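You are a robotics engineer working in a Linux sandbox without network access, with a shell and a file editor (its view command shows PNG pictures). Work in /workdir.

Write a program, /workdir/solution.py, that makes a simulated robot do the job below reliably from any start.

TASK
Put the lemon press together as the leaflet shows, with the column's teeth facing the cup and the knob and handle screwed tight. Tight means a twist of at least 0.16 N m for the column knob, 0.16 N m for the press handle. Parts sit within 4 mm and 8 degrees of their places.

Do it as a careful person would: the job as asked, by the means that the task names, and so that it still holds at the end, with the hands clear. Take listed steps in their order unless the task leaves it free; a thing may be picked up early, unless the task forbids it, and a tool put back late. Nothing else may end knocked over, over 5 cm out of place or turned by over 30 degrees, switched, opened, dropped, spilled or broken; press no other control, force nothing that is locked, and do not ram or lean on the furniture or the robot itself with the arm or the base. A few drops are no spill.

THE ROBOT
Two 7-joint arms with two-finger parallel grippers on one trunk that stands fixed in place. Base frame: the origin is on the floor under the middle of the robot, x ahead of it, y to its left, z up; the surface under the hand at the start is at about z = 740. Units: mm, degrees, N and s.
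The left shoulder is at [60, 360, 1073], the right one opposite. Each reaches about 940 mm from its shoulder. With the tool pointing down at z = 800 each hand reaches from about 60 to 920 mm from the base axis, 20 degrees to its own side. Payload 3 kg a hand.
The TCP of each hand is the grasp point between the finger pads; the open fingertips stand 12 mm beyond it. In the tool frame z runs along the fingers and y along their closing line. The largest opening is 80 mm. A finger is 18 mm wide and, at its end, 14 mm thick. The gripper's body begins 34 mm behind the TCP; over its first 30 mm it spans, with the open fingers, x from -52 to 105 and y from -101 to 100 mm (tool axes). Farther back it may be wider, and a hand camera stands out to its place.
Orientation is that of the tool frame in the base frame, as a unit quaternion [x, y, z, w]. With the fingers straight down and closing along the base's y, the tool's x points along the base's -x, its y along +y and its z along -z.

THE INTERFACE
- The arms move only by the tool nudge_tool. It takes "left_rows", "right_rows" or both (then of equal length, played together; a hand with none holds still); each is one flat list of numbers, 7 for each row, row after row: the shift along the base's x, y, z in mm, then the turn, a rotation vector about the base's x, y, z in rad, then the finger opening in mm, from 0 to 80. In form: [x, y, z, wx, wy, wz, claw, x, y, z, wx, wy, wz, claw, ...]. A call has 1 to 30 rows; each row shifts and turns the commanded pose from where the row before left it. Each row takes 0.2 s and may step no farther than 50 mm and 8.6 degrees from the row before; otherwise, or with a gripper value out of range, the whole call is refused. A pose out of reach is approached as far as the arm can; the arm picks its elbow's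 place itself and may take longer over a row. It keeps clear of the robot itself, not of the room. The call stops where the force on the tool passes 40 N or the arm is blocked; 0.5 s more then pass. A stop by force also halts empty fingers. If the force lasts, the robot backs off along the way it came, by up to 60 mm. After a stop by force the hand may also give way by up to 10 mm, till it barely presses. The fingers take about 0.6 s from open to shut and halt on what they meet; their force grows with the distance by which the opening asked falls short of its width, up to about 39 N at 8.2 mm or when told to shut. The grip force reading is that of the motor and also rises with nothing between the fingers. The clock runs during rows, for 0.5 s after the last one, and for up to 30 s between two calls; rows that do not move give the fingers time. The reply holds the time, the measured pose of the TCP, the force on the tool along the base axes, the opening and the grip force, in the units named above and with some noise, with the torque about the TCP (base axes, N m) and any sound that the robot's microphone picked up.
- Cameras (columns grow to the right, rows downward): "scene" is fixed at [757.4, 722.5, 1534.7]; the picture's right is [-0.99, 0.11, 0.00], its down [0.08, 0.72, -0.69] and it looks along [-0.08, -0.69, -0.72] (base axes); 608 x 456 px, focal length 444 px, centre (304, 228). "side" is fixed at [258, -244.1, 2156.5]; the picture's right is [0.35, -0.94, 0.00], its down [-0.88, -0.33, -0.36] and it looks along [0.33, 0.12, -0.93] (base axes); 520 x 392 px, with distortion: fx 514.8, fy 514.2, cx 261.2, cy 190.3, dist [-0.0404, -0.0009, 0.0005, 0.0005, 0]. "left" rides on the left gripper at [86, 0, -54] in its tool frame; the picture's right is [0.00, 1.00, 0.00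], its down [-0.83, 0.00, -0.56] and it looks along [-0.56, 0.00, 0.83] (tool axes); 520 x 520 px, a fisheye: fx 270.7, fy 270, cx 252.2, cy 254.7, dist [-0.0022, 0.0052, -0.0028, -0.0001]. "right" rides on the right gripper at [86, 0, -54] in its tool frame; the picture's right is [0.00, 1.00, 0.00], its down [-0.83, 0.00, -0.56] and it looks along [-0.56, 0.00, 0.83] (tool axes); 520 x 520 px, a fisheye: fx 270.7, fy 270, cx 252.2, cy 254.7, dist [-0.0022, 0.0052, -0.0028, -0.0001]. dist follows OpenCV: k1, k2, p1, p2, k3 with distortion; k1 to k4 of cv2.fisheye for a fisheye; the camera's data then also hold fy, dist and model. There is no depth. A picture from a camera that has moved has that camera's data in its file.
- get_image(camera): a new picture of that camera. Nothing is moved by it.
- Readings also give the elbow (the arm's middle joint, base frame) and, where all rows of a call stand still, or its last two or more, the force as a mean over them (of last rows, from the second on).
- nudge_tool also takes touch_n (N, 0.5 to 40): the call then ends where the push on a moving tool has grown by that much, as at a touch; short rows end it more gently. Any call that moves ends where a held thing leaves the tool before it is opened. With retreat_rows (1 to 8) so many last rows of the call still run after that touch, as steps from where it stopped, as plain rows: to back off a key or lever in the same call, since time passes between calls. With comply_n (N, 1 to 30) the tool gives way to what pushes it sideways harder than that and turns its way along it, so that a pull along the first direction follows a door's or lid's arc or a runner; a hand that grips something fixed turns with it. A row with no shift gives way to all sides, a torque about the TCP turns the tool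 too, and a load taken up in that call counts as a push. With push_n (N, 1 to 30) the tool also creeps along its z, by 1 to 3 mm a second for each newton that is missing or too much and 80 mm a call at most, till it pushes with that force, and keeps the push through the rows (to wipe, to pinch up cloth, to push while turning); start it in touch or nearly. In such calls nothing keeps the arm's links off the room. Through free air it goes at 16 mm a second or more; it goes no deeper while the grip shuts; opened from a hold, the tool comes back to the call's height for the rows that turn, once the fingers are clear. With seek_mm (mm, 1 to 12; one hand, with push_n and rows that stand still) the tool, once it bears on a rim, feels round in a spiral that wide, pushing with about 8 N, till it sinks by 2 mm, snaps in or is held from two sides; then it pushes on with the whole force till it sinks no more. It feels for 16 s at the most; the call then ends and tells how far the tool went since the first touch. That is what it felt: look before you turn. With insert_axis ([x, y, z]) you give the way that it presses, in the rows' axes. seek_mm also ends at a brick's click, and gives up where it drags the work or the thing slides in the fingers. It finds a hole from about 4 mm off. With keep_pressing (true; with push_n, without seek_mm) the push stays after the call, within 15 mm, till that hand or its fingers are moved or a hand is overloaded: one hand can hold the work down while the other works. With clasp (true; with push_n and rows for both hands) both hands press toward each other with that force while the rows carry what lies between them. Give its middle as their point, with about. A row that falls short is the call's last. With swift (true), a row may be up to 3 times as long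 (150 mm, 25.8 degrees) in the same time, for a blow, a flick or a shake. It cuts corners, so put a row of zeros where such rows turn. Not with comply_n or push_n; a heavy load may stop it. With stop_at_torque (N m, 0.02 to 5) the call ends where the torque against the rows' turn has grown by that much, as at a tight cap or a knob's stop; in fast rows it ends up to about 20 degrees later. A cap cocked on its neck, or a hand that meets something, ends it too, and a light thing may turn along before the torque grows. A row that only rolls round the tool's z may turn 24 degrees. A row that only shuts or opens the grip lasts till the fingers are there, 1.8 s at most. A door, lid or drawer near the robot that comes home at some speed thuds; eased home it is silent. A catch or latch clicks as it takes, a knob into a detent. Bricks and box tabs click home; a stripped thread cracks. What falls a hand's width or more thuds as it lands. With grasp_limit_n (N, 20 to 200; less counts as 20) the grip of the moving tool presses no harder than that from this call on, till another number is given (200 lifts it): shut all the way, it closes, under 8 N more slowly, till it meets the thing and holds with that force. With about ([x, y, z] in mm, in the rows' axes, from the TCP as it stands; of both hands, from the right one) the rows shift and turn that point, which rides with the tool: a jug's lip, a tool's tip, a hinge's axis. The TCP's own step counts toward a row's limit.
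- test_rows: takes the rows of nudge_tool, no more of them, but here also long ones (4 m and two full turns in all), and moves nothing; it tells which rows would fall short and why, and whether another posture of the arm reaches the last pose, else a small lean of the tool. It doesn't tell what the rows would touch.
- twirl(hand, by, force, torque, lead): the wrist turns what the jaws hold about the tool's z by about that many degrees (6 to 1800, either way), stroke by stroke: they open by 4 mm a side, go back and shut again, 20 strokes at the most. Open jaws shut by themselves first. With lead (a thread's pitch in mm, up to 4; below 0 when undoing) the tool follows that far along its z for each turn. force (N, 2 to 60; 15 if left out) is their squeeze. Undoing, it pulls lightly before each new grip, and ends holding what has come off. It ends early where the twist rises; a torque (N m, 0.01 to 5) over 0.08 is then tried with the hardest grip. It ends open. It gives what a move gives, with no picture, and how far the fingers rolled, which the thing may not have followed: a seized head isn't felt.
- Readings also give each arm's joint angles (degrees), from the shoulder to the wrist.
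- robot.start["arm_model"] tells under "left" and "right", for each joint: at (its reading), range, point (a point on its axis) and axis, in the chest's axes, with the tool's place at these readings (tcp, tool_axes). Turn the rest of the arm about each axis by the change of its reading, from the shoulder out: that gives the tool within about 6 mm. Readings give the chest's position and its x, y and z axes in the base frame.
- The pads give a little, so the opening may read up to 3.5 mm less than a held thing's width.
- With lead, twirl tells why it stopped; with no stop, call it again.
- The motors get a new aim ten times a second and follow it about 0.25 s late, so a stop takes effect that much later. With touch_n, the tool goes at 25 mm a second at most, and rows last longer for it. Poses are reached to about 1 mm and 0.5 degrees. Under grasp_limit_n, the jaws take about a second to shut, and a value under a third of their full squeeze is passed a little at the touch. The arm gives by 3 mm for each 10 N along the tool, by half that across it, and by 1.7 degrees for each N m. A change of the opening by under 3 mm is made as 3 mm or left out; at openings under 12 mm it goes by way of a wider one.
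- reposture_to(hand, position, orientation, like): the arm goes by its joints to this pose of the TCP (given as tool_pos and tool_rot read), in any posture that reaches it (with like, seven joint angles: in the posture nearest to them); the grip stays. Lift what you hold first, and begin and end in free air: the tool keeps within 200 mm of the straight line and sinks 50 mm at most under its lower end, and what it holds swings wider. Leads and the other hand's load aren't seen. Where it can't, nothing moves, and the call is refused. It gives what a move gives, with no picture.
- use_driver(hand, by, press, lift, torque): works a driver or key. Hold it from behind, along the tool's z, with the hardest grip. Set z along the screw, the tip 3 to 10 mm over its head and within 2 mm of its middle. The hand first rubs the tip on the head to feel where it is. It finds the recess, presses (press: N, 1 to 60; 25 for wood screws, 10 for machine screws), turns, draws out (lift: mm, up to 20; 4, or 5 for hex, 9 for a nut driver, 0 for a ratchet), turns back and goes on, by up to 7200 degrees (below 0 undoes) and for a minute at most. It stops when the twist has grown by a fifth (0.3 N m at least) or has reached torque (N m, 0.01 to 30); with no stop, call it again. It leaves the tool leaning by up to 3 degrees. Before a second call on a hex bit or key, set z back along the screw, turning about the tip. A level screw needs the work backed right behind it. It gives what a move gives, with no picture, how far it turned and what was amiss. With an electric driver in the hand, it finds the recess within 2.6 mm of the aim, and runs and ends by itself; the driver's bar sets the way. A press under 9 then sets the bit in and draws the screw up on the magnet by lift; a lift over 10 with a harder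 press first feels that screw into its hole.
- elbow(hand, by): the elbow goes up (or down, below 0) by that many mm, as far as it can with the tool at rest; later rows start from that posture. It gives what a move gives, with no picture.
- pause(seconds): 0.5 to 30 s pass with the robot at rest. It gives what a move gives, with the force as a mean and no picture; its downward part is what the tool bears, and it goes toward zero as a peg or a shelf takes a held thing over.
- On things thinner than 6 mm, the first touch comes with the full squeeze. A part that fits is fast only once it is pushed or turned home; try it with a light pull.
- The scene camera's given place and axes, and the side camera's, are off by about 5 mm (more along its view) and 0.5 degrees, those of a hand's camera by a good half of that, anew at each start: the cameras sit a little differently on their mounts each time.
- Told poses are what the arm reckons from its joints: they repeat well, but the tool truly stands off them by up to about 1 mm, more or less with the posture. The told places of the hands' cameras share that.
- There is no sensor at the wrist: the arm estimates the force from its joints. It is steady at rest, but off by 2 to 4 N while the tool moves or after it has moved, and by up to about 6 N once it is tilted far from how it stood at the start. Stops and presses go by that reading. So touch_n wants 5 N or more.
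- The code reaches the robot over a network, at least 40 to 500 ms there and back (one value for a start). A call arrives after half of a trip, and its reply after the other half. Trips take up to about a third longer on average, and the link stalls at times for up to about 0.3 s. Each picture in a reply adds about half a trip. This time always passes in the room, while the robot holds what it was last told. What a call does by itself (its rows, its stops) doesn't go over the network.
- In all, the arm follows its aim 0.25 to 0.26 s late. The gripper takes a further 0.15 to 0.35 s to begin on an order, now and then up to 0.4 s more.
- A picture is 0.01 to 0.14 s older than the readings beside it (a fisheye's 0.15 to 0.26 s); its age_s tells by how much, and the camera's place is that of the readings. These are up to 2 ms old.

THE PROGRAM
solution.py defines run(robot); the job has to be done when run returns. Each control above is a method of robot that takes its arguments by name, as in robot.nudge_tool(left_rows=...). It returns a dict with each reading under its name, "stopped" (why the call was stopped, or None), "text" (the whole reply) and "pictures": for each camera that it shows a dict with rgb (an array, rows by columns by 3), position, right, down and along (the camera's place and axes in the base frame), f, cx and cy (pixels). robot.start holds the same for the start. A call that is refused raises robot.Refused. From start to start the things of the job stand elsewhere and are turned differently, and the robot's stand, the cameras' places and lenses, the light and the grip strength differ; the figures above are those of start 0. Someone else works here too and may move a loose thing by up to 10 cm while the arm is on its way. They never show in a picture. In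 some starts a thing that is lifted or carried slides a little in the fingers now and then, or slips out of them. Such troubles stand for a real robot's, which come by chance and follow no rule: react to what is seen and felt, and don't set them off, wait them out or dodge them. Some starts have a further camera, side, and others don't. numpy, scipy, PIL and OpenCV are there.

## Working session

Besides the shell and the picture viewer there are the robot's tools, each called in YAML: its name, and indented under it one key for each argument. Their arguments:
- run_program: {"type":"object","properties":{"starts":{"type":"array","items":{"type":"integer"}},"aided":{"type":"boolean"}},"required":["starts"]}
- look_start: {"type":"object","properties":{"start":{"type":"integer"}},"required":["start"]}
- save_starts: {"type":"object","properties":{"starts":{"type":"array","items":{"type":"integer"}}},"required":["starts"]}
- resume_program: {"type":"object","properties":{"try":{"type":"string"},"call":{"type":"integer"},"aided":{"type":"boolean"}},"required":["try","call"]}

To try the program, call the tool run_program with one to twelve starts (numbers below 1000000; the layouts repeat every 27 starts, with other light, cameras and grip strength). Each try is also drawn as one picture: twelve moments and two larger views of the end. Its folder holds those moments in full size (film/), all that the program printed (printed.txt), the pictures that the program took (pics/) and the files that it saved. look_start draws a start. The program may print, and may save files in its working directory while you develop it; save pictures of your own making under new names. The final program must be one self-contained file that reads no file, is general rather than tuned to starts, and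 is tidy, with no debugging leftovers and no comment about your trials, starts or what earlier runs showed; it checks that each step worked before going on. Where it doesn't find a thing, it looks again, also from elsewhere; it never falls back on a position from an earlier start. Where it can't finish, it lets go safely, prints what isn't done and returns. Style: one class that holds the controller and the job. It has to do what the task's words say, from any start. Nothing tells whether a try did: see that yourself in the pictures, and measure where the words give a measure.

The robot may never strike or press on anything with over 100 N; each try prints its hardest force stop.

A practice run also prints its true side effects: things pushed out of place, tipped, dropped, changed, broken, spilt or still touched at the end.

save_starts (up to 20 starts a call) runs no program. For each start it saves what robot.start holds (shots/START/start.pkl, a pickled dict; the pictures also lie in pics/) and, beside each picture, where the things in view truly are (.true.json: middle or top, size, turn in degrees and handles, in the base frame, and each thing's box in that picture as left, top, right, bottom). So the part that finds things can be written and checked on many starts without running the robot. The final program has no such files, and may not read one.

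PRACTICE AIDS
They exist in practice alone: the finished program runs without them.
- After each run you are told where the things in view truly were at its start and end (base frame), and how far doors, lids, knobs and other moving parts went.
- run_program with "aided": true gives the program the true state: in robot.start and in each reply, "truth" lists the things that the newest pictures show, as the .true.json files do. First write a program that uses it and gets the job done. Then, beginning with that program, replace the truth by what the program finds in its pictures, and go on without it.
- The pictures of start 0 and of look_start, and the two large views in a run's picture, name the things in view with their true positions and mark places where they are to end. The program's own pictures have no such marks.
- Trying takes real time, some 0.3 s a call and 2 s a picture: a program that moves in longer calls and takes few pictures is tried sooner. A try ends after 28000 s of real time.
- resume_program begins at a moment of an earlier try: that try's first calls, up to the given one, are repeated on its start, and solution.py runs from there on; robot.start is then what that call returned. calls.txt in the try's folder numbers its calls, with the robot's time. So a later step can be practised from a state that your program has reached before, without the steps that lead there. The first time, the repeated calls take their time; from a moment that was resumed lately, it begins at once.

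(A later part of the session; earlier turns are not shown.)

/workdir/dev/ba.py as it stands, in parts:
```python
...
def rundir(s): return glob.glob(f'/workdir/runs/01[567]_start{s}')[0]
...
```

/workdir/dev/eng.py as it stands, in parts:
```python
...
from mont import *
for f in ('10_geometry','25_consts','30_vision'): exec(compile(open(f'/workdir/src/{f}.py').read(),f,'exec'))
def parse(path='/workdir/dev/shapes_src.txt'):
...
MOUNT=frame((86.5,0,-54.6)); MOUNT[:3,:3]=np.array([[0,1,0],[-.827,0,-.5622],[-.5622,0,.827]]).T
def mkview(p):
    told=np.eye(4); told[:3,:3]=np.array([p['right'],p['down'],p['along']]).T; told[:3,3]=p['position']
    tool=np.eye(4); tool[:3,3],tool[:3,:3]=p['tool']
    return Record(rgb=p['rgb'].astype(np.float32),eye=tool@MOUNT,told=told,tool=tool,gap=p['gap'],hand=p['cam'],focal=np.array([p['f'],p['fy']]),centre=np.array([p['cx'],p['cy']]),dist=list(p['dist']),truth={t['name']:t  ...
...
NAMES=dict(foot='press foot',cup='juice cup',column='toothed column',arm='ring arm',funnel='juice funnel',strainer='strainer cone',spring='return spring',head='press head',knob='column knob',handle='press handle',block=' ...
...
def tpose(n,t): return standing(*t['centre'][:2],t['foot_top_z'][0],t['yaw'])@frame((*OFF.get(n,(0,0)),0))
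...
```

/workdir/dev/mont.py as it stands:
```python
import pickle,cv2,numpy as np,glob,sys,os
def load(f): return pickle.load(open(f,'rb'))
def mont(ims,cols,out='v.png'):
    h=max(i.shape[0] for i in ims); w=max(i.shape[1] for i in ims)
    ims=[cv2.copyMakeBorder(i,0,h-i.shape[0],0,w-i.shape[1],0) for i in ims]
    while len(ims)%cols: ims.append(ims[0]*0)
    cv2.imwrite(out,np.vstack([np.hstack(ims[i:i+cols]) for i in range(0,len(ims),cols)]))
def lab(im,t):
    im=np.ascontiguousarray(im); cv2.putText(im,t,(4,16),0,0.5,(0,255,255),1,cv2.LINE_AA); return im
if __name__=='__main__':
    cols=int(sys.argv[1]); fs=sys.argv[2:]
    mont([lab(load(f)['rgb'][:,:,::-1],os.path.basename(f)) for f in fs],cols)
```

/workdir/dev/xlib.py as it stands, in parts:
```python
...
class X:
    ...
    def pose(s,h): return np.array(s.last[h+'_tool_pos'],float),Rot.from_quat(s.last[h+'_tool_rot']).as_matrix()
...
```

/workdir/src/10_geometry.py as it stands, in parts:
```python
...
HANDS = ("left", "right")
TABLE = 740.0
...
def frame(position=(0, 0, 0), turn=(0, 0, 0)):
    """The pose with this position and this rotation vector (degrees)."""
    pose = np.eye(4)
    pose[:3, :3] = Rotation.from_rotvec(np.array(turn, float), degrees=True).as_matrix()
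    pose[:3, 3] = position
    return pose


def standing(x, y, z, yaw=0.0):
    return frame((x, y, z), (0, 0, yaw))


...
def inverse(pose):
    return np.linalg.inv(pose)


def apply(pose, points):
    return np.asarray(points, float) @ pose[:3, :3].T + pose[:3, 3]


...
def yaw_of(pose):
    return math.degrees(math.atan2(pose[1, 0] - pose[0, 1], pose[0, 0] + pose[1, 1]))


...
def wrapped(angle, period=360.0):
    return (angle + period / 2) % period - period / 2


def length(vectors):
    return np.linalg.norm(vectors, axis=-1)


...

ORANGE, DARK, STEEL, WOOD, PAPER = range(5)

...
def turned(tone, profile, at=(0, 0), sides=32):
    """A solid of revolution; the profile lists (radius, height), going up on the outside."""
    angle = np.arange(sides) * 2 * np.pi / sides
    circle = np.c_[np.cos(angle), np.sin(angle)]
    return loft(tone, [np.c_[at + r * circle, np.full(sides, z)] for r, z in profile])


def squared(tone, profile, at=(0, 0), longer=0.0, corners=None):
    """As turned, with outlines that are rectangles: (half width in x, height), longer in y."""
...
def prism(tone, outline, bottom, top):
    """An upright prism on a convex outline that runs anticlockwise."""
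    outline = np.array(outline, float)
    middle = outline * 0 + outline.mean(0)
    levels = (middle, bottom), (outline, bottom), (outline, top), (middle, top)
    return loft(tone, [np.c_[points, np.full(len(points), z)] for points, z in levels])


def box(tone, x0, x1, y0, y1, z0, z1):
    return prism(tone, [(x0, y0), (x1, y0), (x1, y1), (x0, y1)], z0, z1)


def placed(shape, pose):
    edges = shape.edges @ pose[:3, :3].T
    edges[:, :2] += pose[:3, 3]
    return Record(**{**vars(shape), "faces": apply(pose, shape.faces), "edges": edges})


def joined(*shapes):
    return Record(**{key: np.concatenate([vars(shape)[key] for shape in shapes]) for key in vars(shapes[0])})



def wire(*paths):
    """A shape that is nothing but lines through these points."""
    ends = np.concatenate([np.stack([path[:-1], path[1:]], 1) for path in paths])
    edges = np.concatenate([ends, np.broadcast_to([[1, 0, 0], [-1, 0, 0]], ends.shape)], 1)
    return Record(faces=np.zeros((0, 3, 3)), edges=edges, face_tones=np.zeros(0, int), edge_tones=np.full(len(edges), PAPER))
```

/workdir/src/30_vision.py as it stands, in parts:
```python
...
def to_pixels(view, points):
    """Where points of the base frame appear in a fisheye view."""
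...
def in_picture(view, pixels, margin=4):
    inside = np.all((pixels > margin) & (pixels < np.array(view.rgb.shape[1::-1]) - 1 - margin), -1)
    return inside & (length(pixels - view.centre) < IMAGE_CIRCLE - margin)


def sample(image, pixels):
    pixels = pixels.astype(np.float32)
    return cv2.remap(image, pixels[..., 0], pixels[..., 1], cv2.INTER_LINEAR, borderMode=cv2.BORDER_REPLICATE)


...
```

View /workdir/v.png

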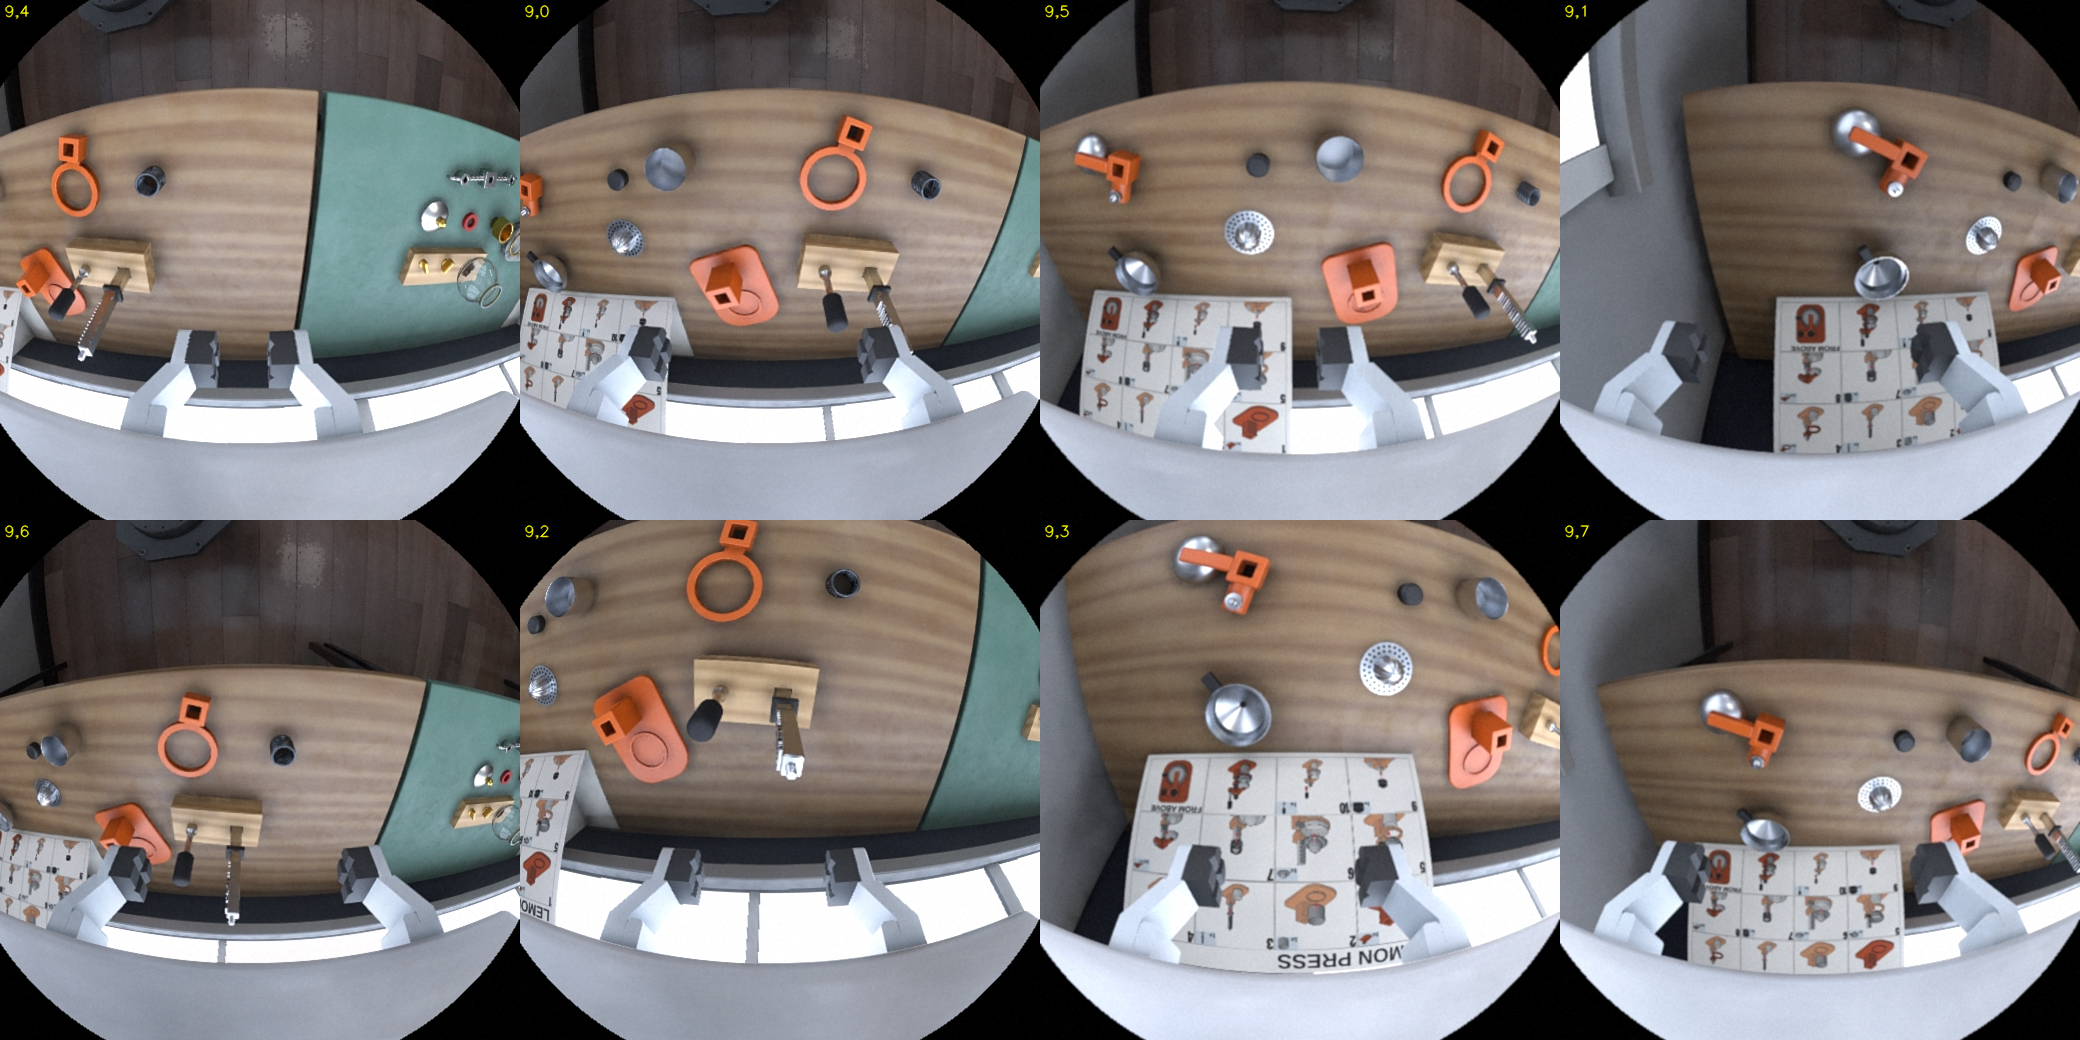

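```bash
cd /workdir && cat > src/20_shapes.py <<'EOF'


def cloud(shape, pitch):
    """Points all over a shape, about a pitch apart, and their tones."""
    a, b, c = shape.faces.transpose(1, 0, 2)
    areas = length(np.cross(b - a, c - a))
    random = np.random.default_rng(0)
    index = random.choice(len(areas), int(3 * areas.sum() / pitch ** 2), p=areas / areas.sum())
    points = np.einsum("ni,nij->nj", random.dirichlet([1, 1, 1], len(index)), shape.faces[index])
    _, kept = np.unique(np.floor(points / pitch), axis=0, return_index=True)
    return points[kept], shape.face_tones[index][kept]


def both_fingers(finger, gap):
    one = placed(finger, frame((0, gap / 2, 0)))
    return joined(one, placed(one, np.diag([1.0, -1.0, 1.0, 1.0])))


def sleeve(half, bottom, top):
    return squared(ORANGE, [(half, bottom), (half, top - 1), (half - 1, top), (10.6, top), (9.4, top - 1), (9.4, bottom)],
                   corners=1.2)


def rod(tone, radius, bottom, top, at=(0, 0), sides=24):
    return turned(tone, [(0, bottom), (radius, bottom), (radius, top), (0, top)], at, sides)


# Each part of the press stands on z = 0, turned as it is in the finished press: the cup to -y, the handle to +x.
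SHAPES = dict(
    foot=joined(
        squared(ORANGE, [(0, 0), (59.5, 0), (59.5, 10), (57.5, 12), (0, 12)], (0, -45), 25, (18.8, 18.8, 42.6, 42.6)),
        sleeve(19.8, 12, 72),
        turned(ORANGE, [(32.8, 12), (32.8, 15.5), (28.4, 15.5), (28.4, 12)], (0, -70))),
    cup=turned(STEEL, [(0, 0), (26.8, 0), (27.6, 52), (27.4, 52), (26.4, 2), (0, 2)]),
    column=joined(box(STEEL, -8.8, 8.8, -8.8, 8.8, 0, 190), box(DARK, -13.8, 13.8, -13.8, 13.8, 76.5, 83),
                  rod(STEEL, 3.7, 189, 202, sides=16)),
    arm=joined(sleeve(17.8, 0, 26), box(ORANGE, -11.8, 11.8, -28, -16, 0, 11.2),
               turned(ORANGE, [(46, 0), (46, 11.7), (35.9, 11.7), (35.9, 0)], (0, -70))),
    funnel=joined(
        turned(STEEL, [(0, 0), (5, 0), (6, 8), (29, 23.5), (35, 36), (40.8, 48), (40.6, 48), (34.5, 36), (28.5, 23.5),
                       (4, 9), (0, 9)]),
        box(DARK, 40, 63.1, -6.8, 6.8, 37.2, 46.8)),
    strainer=turned(STEEL, [(0, 0), (37.2, 0), (37.2, 2), (19.4, 2), (19.9, 12), (17.3, 21), (10, 29), (0, 36)]),
    spring=turned(DARK, [(17.6, 1.5), (17.6, 33.7), (14.8, 33.7), (14.8, 1.5)]),
    head=joined(
        sleeve(18.6, 0, 33.8),
        squared(ORANGE, [(0, 23.8), (8.8, 23.8), (8.8, 34.3), (7.3, 35.8), (0, 35.8)], (0, -49.7), 23, 2),
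        turned(STEEL, [(0, 0), (34.3, 0), (32.7, 9), (27.5, 18), (18.4, 25), (0, 28)], (0, -70)),
        placed(rod(ORANGE, 15, 17, 52.1), frame((0, 0, 16.8), (0, 90, 0))),
        rod(STEEL, 10, 28, 35, (41, 0), 16), rod(STEEL, 3.6, 34, 47, (41, 0), 16)),
    knob=turned(DARK, [(0, 0), (14.9, 0), (14.9, 15.8), (10.5, 20), (0, 20)]),
    handle=joined(
        turned(STEEL, [(0, 0), (9.5, 0), (9.5, 13.9), (4.9, 20.6), (4.9, 65), (0, 65)], sides=24),
        turned(DARK, [(0, 62.6), (9.1, 62.6), (12.8, 66.8), (12.8, 111.2), (9.6, 115), (0, 115)])),
    block=box(WOOD, -75, 75, -40, 40, 0, 36),
    leaflet=placed(prism(PAPER, [(-94.4, 0), (96, 0), (80.7, 264.6)], -215, 215), frame(turn=[120 / math.sqrt(3)] * 3)))
IN_BLOCK = dict(column=standing(-35, 0, 6, 90), handle=standing(40, 0, 36))

# The hand, in the tool frame.
FINGER = joined(box(DARK, -9, 9, 0, 14.5, -10, 12), box(PAPER, -10.5, 10.5, 8, 21, -20, -8),
                box(PAPER, -10.5, 10.5, 14, 27, -36, -18))
PALM = box(PAPER, -21, 21, -102, 102, -60, -34)
HAND = joined(PALM, box(PAPER, -32, 32, -104, 104, -115, -60), box(PAPER, -53, -20, -16, 16, -90, -34),
              box(DARK, 70, 106, -15, 15, -82, -40), box(DARK, 25, 80, -15, 15, -100, -55),
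              box(PAPER, -45, 45, -88, 88, -200, -110))
FINGER_LINES = wire(
    [(8.68, 1.5, 8.95), (8.68, 14.4, 8.95), (8.68, 14.4, -5.5)], [(8.68, 9.39, 8.95), (8.68, 9.39, -6)],
    [(7, 7.99, -6.58), (-8.09, 7.99, -6.58), (-8.09, 1, -6.58)], [(9.75, 8.84, -9), (9.75, 17.15, -22)],
    [(9.75, 15.78, -8), (9.75, 25.52, -23), (9.75, 25.5, -33)], [(-9.75, 9.04, -8), (-9.75, 13.78, -17)])
CAMERA_MOUNT = np.array([[0, -0.827, -0.5622, 86.5], [1, 0, 0, 0], [0, -0.5622, 0.827, -54.6], [0, 0, 0, 1]])
EOF
python3 - <<'EOF'
t=open('/workdir/src/10_geometry.py').read()
t=t.replace("ORANGE, DARK, STEEL, WOOD, PAPER = range(5)","ORANGE, DARK, STEEL, WOOD, PAPER, BARE = range(6)")
t=t.replace('''def placed(shape, pose):
    edges = shape.edges @ pose[:3, :3].T
    edges[:, :2] += pose[:3, 3]
    return Record(**{**vars(shape), "faces": apply(pose, shape.faces), "edges": edges})
''','''def placed(shape, pose):
    faces, edges = apply(pose, shape.faces), shape.edges @ pose[:3, :3].T
    edges[:, :2] += pose[:3, 3]
    return Record(**{**vars(shape), "faces": faces if np.linalg.det(pose) > 0 else faces[:, ::-1], "edges": edges})
''')
open('/workdir/src/10_geometry.py','w').write(t)
EOF
cat > src/40_search.py <<'EOF'

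# ---------------------------------------------------------------- searching the table by colour

CELL, LAYER, LAYERS = 4.0, 8.0, 26
GRID = np.stack(np.meshgrid(np.arange(500, 1140, CELL), np.arange(-640, 640, CELL), indexing="ij"), -1)


def ramp(values, low, high):
    return np.clip((values - low) / (high - low), 0, 1)


def grid_at(height):
    return np.dstack([GRID, np.full(GRID.shape[:2], TABLE + height)])


def tone_map(view):
    """How much each pixel looks like each tone, judged against the table's own colour; last, whether it counts."""
    own = np.zeros(view.rgb.shape[:2], np.uint8)
    outline = to_pixels(view, apply(view.tool, cloud(joined(PALM, both_fingers(FINGER, view.gap)), 3)[0]))
    columns, rows = outline[in_picture(view, outline, 0)].astype(int).T
    own[rows, columns] = 1
    free = 1.0 - cv2.dilate(own, np.ones((13, 13)))
    logs = np.log(cv2.blur(view.rgb, (2, 2)) + 4)
    table = to_pixels(view, grid_at(0)[15:95, 45:-45])
    counts = in_picture(view, table) & (sample(free, table) > 0.5)
    red, green, blue = (logs - np.median(sample(logs, table)[counts], 0)).transpose(2, 0, 1)
    light = (red + green + blue) / 3
    orange, grey = ramp(red - green, 0.12, 0.3), ramp(blue - red, 0.15, 0.4)
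    bare = (1 - orange) * (1 - grey)
    tones = [orange, grey * ramp(light, 0.0, -0.35), grey * ramp(light, -0.7, -0.1), bare * ramp(light, 0.05, 0.3),
             grey * ramp(light, -0.1, 0.3), bare, np.ones_like(bare)]
    return (np.dstack(tones) * free[..., None]).astype(np.float32)


def tone_volume(views):
    """For each tone, layer and cell over the table, how well the views agree that it has this tone."""
    maps = [tone_map(view) for view in views]
    layers = []
    for layer in range(LAYERS):
        seen = []
        for view, tones in zip(views, maps):
            pixels = to_pixels(view, grid_at(layer * LAYER))
            nearness = ramp(length(GRID - view.eye[:2, 3]), 750, 250) * in_picture(view, pixels)
            seen.append((sample(tones, pixels) * nearness[..., None]).astype(np.float32))
        total = sum(seen)
        agreed = total[..., :-1] / (total[..., -1:] + 0.1)
        agreed[..., BARE] = np.sqrt(agreed[..., BARE])
        layers.append(agreed)
    return np.ascontiguousarray(np.transpose(layers, (3, 0, 1, 2)))


def top_view(shape):
    """What a shape shows from above: for each tone some points, with bare table round about."""
    points, tones = cloud(shape, 2)
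    order = np.argsort(-points[:, 2])
    cells, first = np.unique(np.rint(points[order, :2] / 3).astype(int), axis=0, return_index=True)
    points, tones = points[order[first]], tones[order[first]]
    corner = cells.min(0) - 6
    covered = np.zeros(np.ptp(cells, axis=0) + 13, np.uint8)
    covered[tuple((cells - corner).T)] = 1
    distance = cv2.distanceTransform(1 - covered, cv2.DIST_L2, 3)
    rim = (np.argwhere((distance > 1.5) & (distance < 3.5)) + corner) * 3.0
    groups = {tone: points[(tones == tone) & (points[:, 2] < (LAYERS - 1) * LAYER)] for tone in set(tones)}
    groups[BARE] = np.c_[rim, np.zeros(len(rim))]
    random = np.random.default_rng(0)
    return {tone: random.permutation(group)[:90] for tone, group in groups.items() if len(group) > 8}


def likely_places(volume, shape, yaws, allowed, count):
    """The poses on the table at which the colours suit the shape best, each with its score."""
    groups = top_view(shape)
    margin = int(max(length(group[:, :2]).max() for group in groups.values()) / CELL) + 2
    padded = {tone: np.pad(volume[tone], [(0, 0), (margin, margin), (margin, margin)]) for tone in groups}
    rows, columns = allowed.shape
    scores = np.ones((len(yaws), rows, columns), np.float32)
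    for score, yaw in zip(scores, yaws):
        for tone, group in groups.items():
            cells = np.rint(apply(standing(0, 0, 0, yaw), group) / [CELL, CELL, LAYER]).astype(int) + [margin, margin, 0]
            score *= sum(padded[tone][k, i:i + rows, j:j + columns] for i, j, k in cells) / len(cells)
    scores = scores ** (1 / len(groups)) * allowed
    places = []
    for _ in range(count):
        turn, i, j = np.unravel_index(scores.argmax(), scores.shape)
        places.append((scores[turn, i, j], standing(*GRID[i, j], TABLE, yaws[turn])))
        scores[np.ix_(abs(wrapped(yaws - yaws[turn])) < 45, *(abs(np.arange(n) - m) < 6 for n, m in ((rows, i), (columns, j))))] = 0
    return places
EOF
sed -i "s/for f in ('10_geometry','25_consts','30_vision')/for f in ('10_geometry','20_shapes','25_consts','30_vision','40_search')/" dev/eng.py
cd dev && cat > t7.py <<'EOF'
from ba import *
def getviews(s):
    V=[mkview(load(glob.glob(rundir(s)+f'/{k:03d}*.pkl')[0])) for k in range(8)]
    for h in HANDS:
        r=fit([(Record(**{**vars(v),'eye':MOUNT}),both_fingers(FINGER_LINES,v.gap),[]) for v in V if v.hand==h],MOUNT,(1.9,1.9,4.5,.2,.2,.2),20)
        for v in V:
            if v.hand==h: v.eye=v.tool@inverse(r.motion)@MOUNT
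    T={}
    for v in V: T.update(v.truth)
    return V,T
ROUND=('cup','strainer','spring','knob','handle')
if __name__=='__main__':
  for s in map(int,sys.argv[1:]):
    V,T=getviews(s); t0=time.time(); vol=tone_volume(V); t1=time.time()
    allowed=np.ones(GRID.shape[:2],bool); out=[]
    for n in ('leaflet','foot','block','arm','head','funnel','strainer','cup','spring','knob'):
        sh=SHAPES[n]
        if n=='block': sh=joined(sh,*[placed(SHAPES[k],p) for k,p in IN_BLOCK.items()])
        yaws=np.array([0.]) if n in ROUND else np.arange(-120,-59,3.) if n=='leaflet' else np.arange(0,360,8.)
        P=likely_places(vol,sh,yaws,allowed,3)
        if NAMES[n] in T: tp=tpose(n,T[NAMES[n]])
        else: tp=P[0][1]
        err=[(length(p[:2,3]-tp[:2,3]),0 if n in ROUND else abs(wrapped(yaw_of(p)-yaw_of(tp)))) for sc,p in P]
        ok=[i for i,e in enumerate(err) if e[0]<15 and e[1]<20]
        out.append(f"{n[:4]} {P[0][0]:.2f}/{P[1][0]:.2f} "+(f"#{ok[0]} {err[ok[0]][0]:.0f},{err[ok[0]][1]:.0f}" if ok else 'MISS'))
        c=np.rint((apply(tp,cloud(sh,3)[0])[:,:2]-GRID[0,0])/CELL).astype(int); c=c[(c>=0).all(1)&(c<allowed.shape).all(1)]
        m=np.zeros(allowed.shape,np.uint8); m[tuple(c.T)]=1; allowed&=cv2.dilate(m,np.ones((5,5)))==0
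    print(s,f'{t1-t0:.1f} {time.time()-t1:.1f}',' | '.join(out))
EOF
python3 t7.py 0 1 2 3 4 5 9 14
```

```text
0 2.6 3.2 leaf 0.64/0.64 #1 9,1 | foot 0.92/0.89 #0 3,1 | bloc 0.76/0.69 #0 2,5 | arm 0.88/0.82 #0 2,2 | head 0.70/0.57 #0 3,1 | funn 0.76/0.70 #0 5,6 | stra 0.81/0.63 #0 2,0 | cup 0.63/0.63 MISS | spri 0.87/0.87 MISS | knob 0.78/0.77 MISS
1 2.4 2.9 leaf 0.68/0.67 #1 7,3 | foot 0.88/0.87 #0 6,2 | bloc 0.75/0.67 #0 2,3 | arm 0.89/0.83 #0 4,4 | head 0.72/0.61 #0 4,0 | funn 0.76/0.65 #0 2,2 | stra 0.87/0.68 #0 2,0 | cup 0.65/0.65 MISS | spri 0.89/0.88 MISS | knob 0.85/0.80 #0 1,0
2 2.4 3.0 leaf 0.65/0.65 MISS | foot 0.92/0.91 #0 3,1 | bloc 0.74/0.61 #0 2,8 | arm 0.90/0.84 #0 3,2 | head 0.74/0.63 #0 3,1 | funn 0.73/0.70 #0 1,0 | stra 0.84/0.66 #0 3,0 | cup 0.62/0.62 MISS | spri 0.89/0.88 MISS | knob 0.84/0.78 #0 1,0
3 2.4 3.0 leaf 0.68/0.68 #0 11,4 | foot 0.89/0.88 #0 1,2 | bloc 0.71/0.68 #0 3,4 | arm 0.89/0.83 #0 2,1 | head 0.74/0.60 #0 2,0 | funn 0.73/0.67 #0 6,6 | stra 0.86/0.69 #0 1,0 | cup 0.64/0.61 MISS | spri 0.87/0.86 MISS | knob 0.86/0.76 #0 1,0
4 2.2 3.1 leaf 0.66/0.65 #1 11,1 | foot 0.91/0.90 #0 2,3 | bloc 0.74/0.60 #0 1,10 | arm 0.89/0.83 #0 6,4 | head 0.69/0.56 #0 1,3 | funn 0.77/0.64 #0 0,0 | stra 0.85/0.66 #0 1,0 | cup 0.63/0.62 MISS | spri 0.87/0.87 MISS | knob 0.84/0.76 #0 2,0
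5 3.0 2.8 leaf 0.70/0.69 #1 2,0 | foot 0.89/0.87 #0 3,5 | bloc 0.80/0.71 #0 2,3 | arm 0.89/0.84 #0 5,5 | head 0.69/0.58 #0 4,3 | funn 0.74/0.70 #0 3,8 | stra 0.86/0.65 #0 2,0 | cup 0.63/0.62 MISS | spri 0.87/0.86 MISS | knob 0.81/0.77 #0 4,0
9 2.7 4.0 leaf 0.63/0.62 #1 4,3 | foot 0.82/0.82 #0 5,4 | bloc 0.70/0.63 #0 1,8 | arm 0.90/0.85 #0 3,2 | head 0.72/0.60 #0 5,2 | funn 0.73/0.70 #0 11,14 | stra 0.83/0.65 #0 1,0 | cup 0.64/0.62 MISS | spri 0.88/0.88 MISS | knob 0.81/0.77 #0 1,0
14 3.1 4.3 leaf 0.68/0.67 #0 6,0 | foot 0.89/0.87 #0 3,2 | bloc 0.74/0.67 #0 4,17 | arm 0.86/0.82 #0 5,6 | head 0.70/0.55 #0 3,3 | funn 0.77/0.67 #0 2,4 | stra 0.83/0.65 #0 4,0 | cup 0.62/0.62 MISS | spri 0.87/0.85 MISS | knob 0.83/0.82 #1 1,0
```

```bash
cd /workdir/dev && cat > t8.py <<'EOF'
from t7 import *
V,T=getviews(int(sys.argv[1])); vol=tone_volume(V)
ims=[]
for z in (0,4,6):
    ims.append(np.dstack([vol[STEEL,z],vol[DARK,z],vol[ORANGE,z]])*255); ims.append(np.dstack([vol[PAPER,z],vol[BARE,z],vol[WOOD,z]])*255)
mont([cv2.resize(i.astype(np.uint8),None,fx=2.5,fy=2.5) for i in ims],2,'/workdir/v.png')
EOF
python3 t8.py 0
```

```text
(no output)
```

View /workdir/v.png

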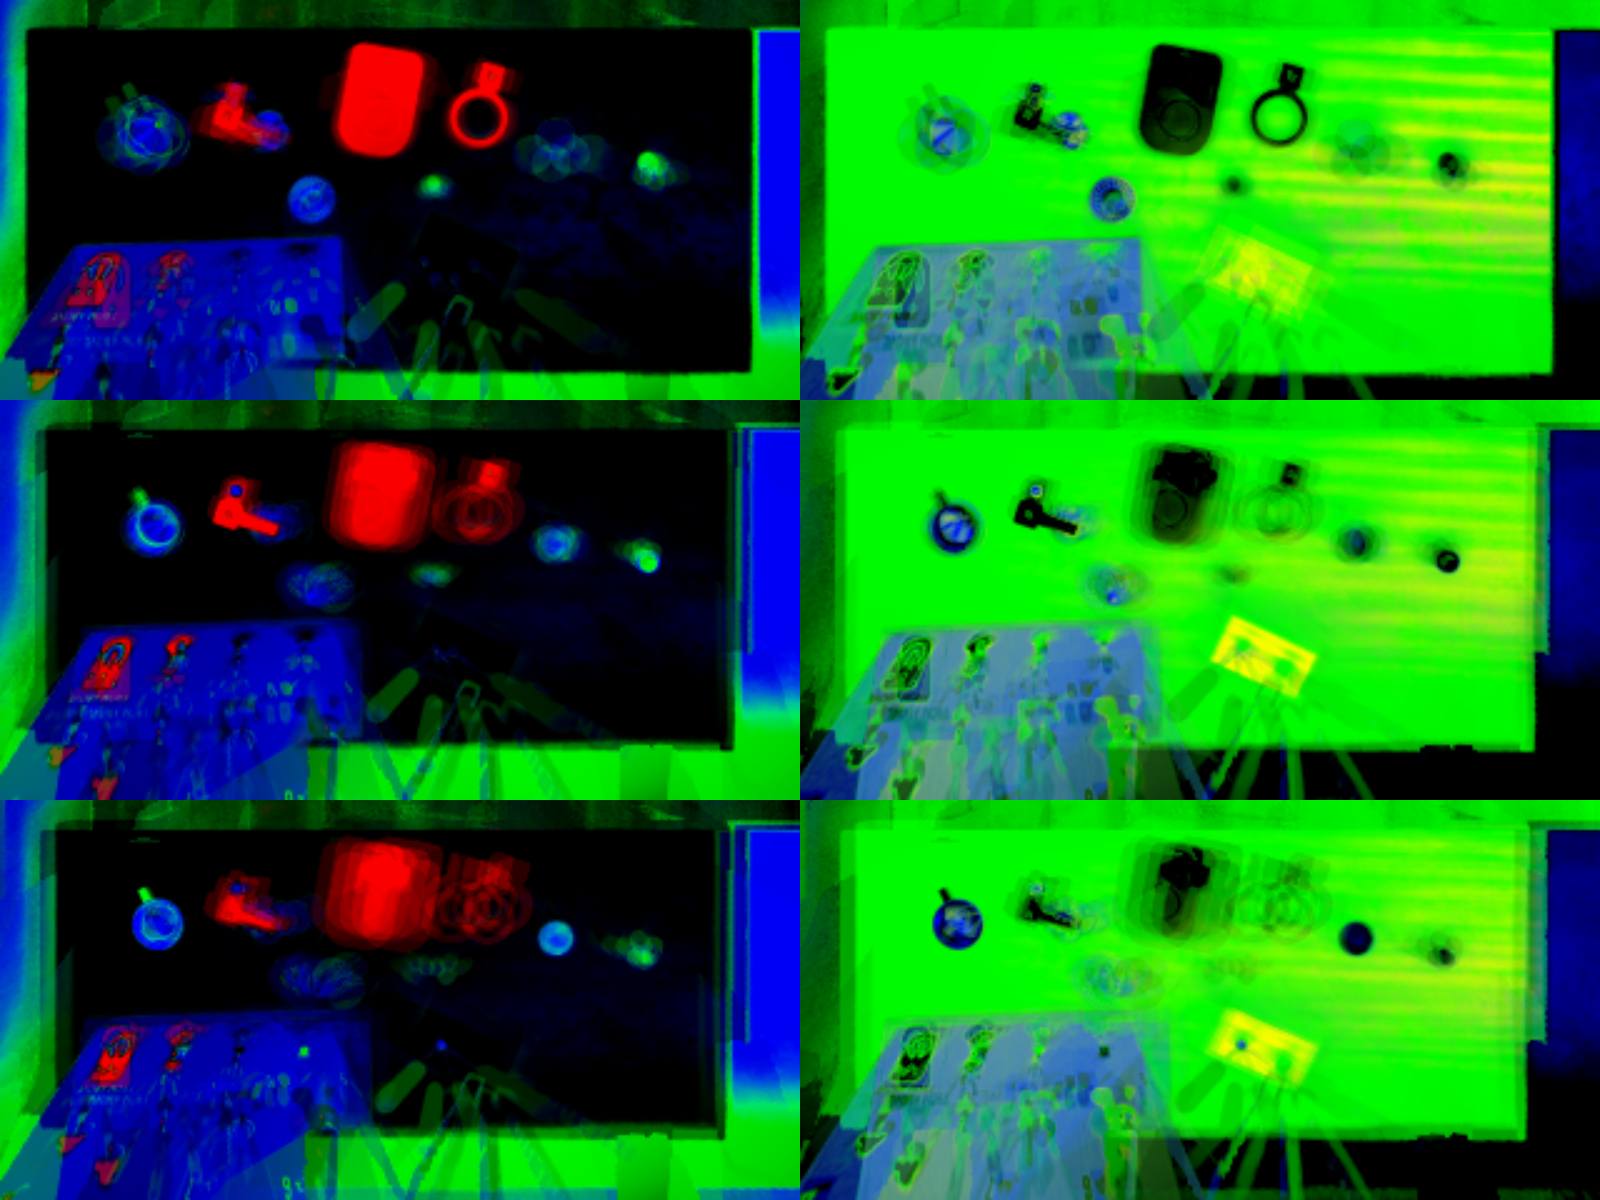

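```bash
cd /workdir && python3 - <<'EOF'
import pickle,glob,numpy as np
s=pickle.load(open('runs/015_start0/start.pkl','rb'))
print([k for k in s]); print(s['arm_model']['left']); print({k:v for k,v in s['pictures']['left'].items() if k!='rgb'})
for f in sorted(glob.glob('runs/01[567]_*/start.pkl')):
    s=pickle.load(open(f,'rb')); print(s['chest position'],end=' ')
EOF
grep -A28 "press foot" tab.txt | cut -c1-60; grep -h -m3 -i "fall short\|in reach" runs/00[247]*/printed.txt | cut -c1-500 | head; grep -h "gf=" runs/007*/printed.txt | head -3 | cut -c1-250; grep -h -i "twist\|rolled" runs/012*/printed.txt | head -5 | cut -c1-400
```

```text
['stopped', 'text', 'clock', 'left_tool_pos', 'left_tool_rot', 'left_wrist_force', 'left_torque', 'left_finger_gap', 'left_grip_force', 'left_joint angles', 'left_elbow', 'right_tool_pos', 'right_tool_rot', 'right_wrist_force', 'right_torque', 'right_finger_gap', 'right_grip_force', 'right_joint angles', 'right_elbow', 'chest position', 'chest axes', 'truth', 'pictures', 'arm_model']
{'at': [5.09, 2.4, -0.21, 121.64, -0.03, 55.93, 4.88], 'range': [[-164.0, 164.0], [-99.0, 99.0], [-164.0, 164.0], [6.0, 174.0], [-164.0, 164.0], [-33.0, 179.0], [-209.0, 119.0]], 'point': [[60.0, 360.0, 0.0], [60.0, 360.0, 0.0], [73.2, 358.8, 315.7], [155.3, 351.8, 312.3], [518.4, 320.8, 165.7], [518.4, 320.8, 165.7], [606.1, 313.4, 58.7]], 'axis': [[0.0, 0.0, -1.0], [0.0888, 0.9961, 0.0], [-0.0418, 0.0037, -0.9991], [0.0851, 0.9964, 0.0002], [-0.8256, 0.0704, 0.5598], [0.0854, 0.9963, 0.0006], [-0.0005, -0.0006, 1.0]], 'slides': [False, False, False, False, False, False, False], 'tcp': [606.2, 313.4, -41.3], 'tool_axes': [[-1.0, 0.0003, -0.0005], [0.0003, 1.0, 0.0006], [0.0005, 0.0006, -1.0]]}
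{'position': array([ 519.3,  312.9, 1086.4]), 'right': array([1.7e-03, 1.0e+00, 7.0e-04]), 'down': array([ 0.8262, -0.0017,  0.5635]), 'along': array([ 5.635e-01, -4.000e-04, -8.262e-01]), 'f': 270.7, 'cx': 252.2, 'cy': 254.7, 'fy': 270.0, 'dist': array([-0.0022,  0.0052, -0.0028, -0.0001]), 'model': 'fisheye', 'age_s': 0.208}
[-0.0, -0.1, 1073.1] [-0.0, 0.2, 1073.0] [-0.0, 0.1, 1073.0] [0.0, 0.0, 1072.8] [0.0, -0.1, 1073.0] [-0.3, 0.1, 1073.1] [-0.3, 0.0, 1073.1] [0.2, 0.0, 1073.2] [0.0, -0.0, 1072.8] [0.1, -0.0, 1073.1] [-0.1, -0.0, 1072.9] [-0.0, -0.2, 1073.1] [0.2, -0.1, 1073.1] [0.1, 0.0, 1073.1] [-0.1, -0.1, 1073.0] [-0.2, -0.0, 1073.0] [0.0, 0.0, 1073.1] [0.1, -0.1, 1073.0] [0.1, 0.1, 1073.0] [0.1, -0.1, 1073.1] [-0.1, 0.1, 1073.1] [-0.1, -0.1, 1073.0] [-0.2, 0.0, 1072.9] [-0.0, -0.0, 1073.0] [0.0, -0.1, 1073.1] [0.0, -0.2, 1073.0] [-0.2, -0.1, 1072.9] press foot
   0 [658, -35, 776] [120, 170, 72] 79 0 [740, 812] 
   1 [770, 86, 776] [120, 170, 72] -86 0 [740, 812] 
   2 [696, 22, 776] [120, 170, 72] 17 0 [740, 812] 
   3 [709, 59, 776] [120, 170, 72] -106 0 [740, 812] 
   4 [690, 76, 776] [120, 170, 72] -27 0 [740, 812] 
   5 [715, -33, 776] [120, 170, 72] -93 0 [740, 812] 
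   6 [702, -1, 776] [120, 170, 72] -103 0 [740, 812] 
   7 [725, 9, 776] [120, 170, 72] -2 0 [740, 812] 
   8 [658, 16, 776] [120, 170, 72] -144 0 [740, 812] 
   9 [866, 55, 776] [120, 170, 72] 108 0 [740, 812] 
   10 [916, 148, 776] [120, 170, 72] 109 0 [740, 812] 
   11 [774, -19, 776] [120, 170, 72] -93 0 [740, 812] 
   12 [701, 13, 776] [120, 170, 72] 88 0 [740, 812] 
   13 [704, 13, 776] [120, 170, 72] 98 0 [740, 812] 
   14 [736, 68, 776] [120, 170, 72] -90 0 [740, 812] 
   15 [912, 135, 776] [120, 170, 72] 94 0 [740, 812] 
   16 [733, -21, 776] [120, 170, 72] -92 0 [740, 812] 
   17 [720, 50, 776] [120, 170, 72] -88 0 [740, 812] 
   18 [757, 133, 776] [120, 170, 72] -62 0 [740, 812] 
   19 [706, 72, 776] [120, 170, 72] 68 0 [740, 812] 
   20 [727, 48, 776] [120, 170, 72] -91 0 [740, 812] 
   21 [665, -23, 776] [120, 170, 72] 97 0 [740, 812] 
   22 [696, 68, 776] [120, 170, 72] -98 0 [740, 812] 
   23 [709, -20, 776] [120, 170, 72] -86 0 [740, 812] 
   24 [754, 83, 776] [120, 170, 72] -92 0 [740, 812] 
   25 [756, 7, 776] [120, 170, 72] -62 0 [740, 812] 
   26 [745, 80, 776] [120, 170, 72] -90 0 [740, 812] 
press handle
{'stopped': None, 'text': 'left hand would fall short: row 2, 3 (row 2: the arm is stretched; short by 136.0 mm and 0.0 degrees; another posture of the arm reaches the last pose)', 'left hand would fall short': 'row 2, 3 (row 2: the arm is stretched; short by 136.0 mm and 0.0 degrees; another posture of the arm reaches the last pose)', 'truth': [{'name': 'press foot', 'centre': [736.0, 68.0, 776.0], 'size': [120.0, 170.0, 72.0], 'yaw': -90.0, 'tilt': 0, 'foot_top_z': [740.0, 812.0]}, {'name': 'j
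every row is in reach
 t=4.8 left p=[781.2  68.5 997.4] rpy=[ 0.   0.2 90. ] F=[-0.7, -0.6, -0.1] T=[0.17, -0.07, -0.02] gap=79.9 gf=0.1 q=[22.9, 50.7, -1.7, 52.2, 1.6, 77.1, 111.4] stop=None
aim [781.  68. 797.] t=6.8 left p=[780.1  68.2 856.9] rpy=[ 0.2 -0.4 90. ] F=[-0.5, -1.7, -0.5] T=[0.36, -0.15, 0.19] gap=79.9 gf=0.1 q=[23.4, 58.0, -2.2, 59.8, 1.8, 62.5, 111.4] stop=None
zero t=8.6 left p=[780.   66.8 856.5] rpy=[ 0.2 -0.4 90. ] F=[0.0, -1.4, -1.2] T=[0.29, 0.05, 0.19] gap=79.9 gf=0.1 q=[23.5, 58.3, -2.2, 59.4, 1.8, 62.6, 111.5] stop=None
    ['fingers rolled: 85.0', 'strokes: 3', 'stopped: the twist at the wrist rose to the torque asked for']
twirl t=567.8 right p=[708.2  20.3 954.7] rpy=[ 0.6 -1.5 -8.5] F=[0.2, 2.2, 0.4] T=[-0.27, -0.33, 0.12] gap=44.8 gf=0.0 q=[29.4, 43.0, 1.6, 72.2, -1.7, 63.4, 39.8] stop=the twist at the wrist rose to the torque asked for
```

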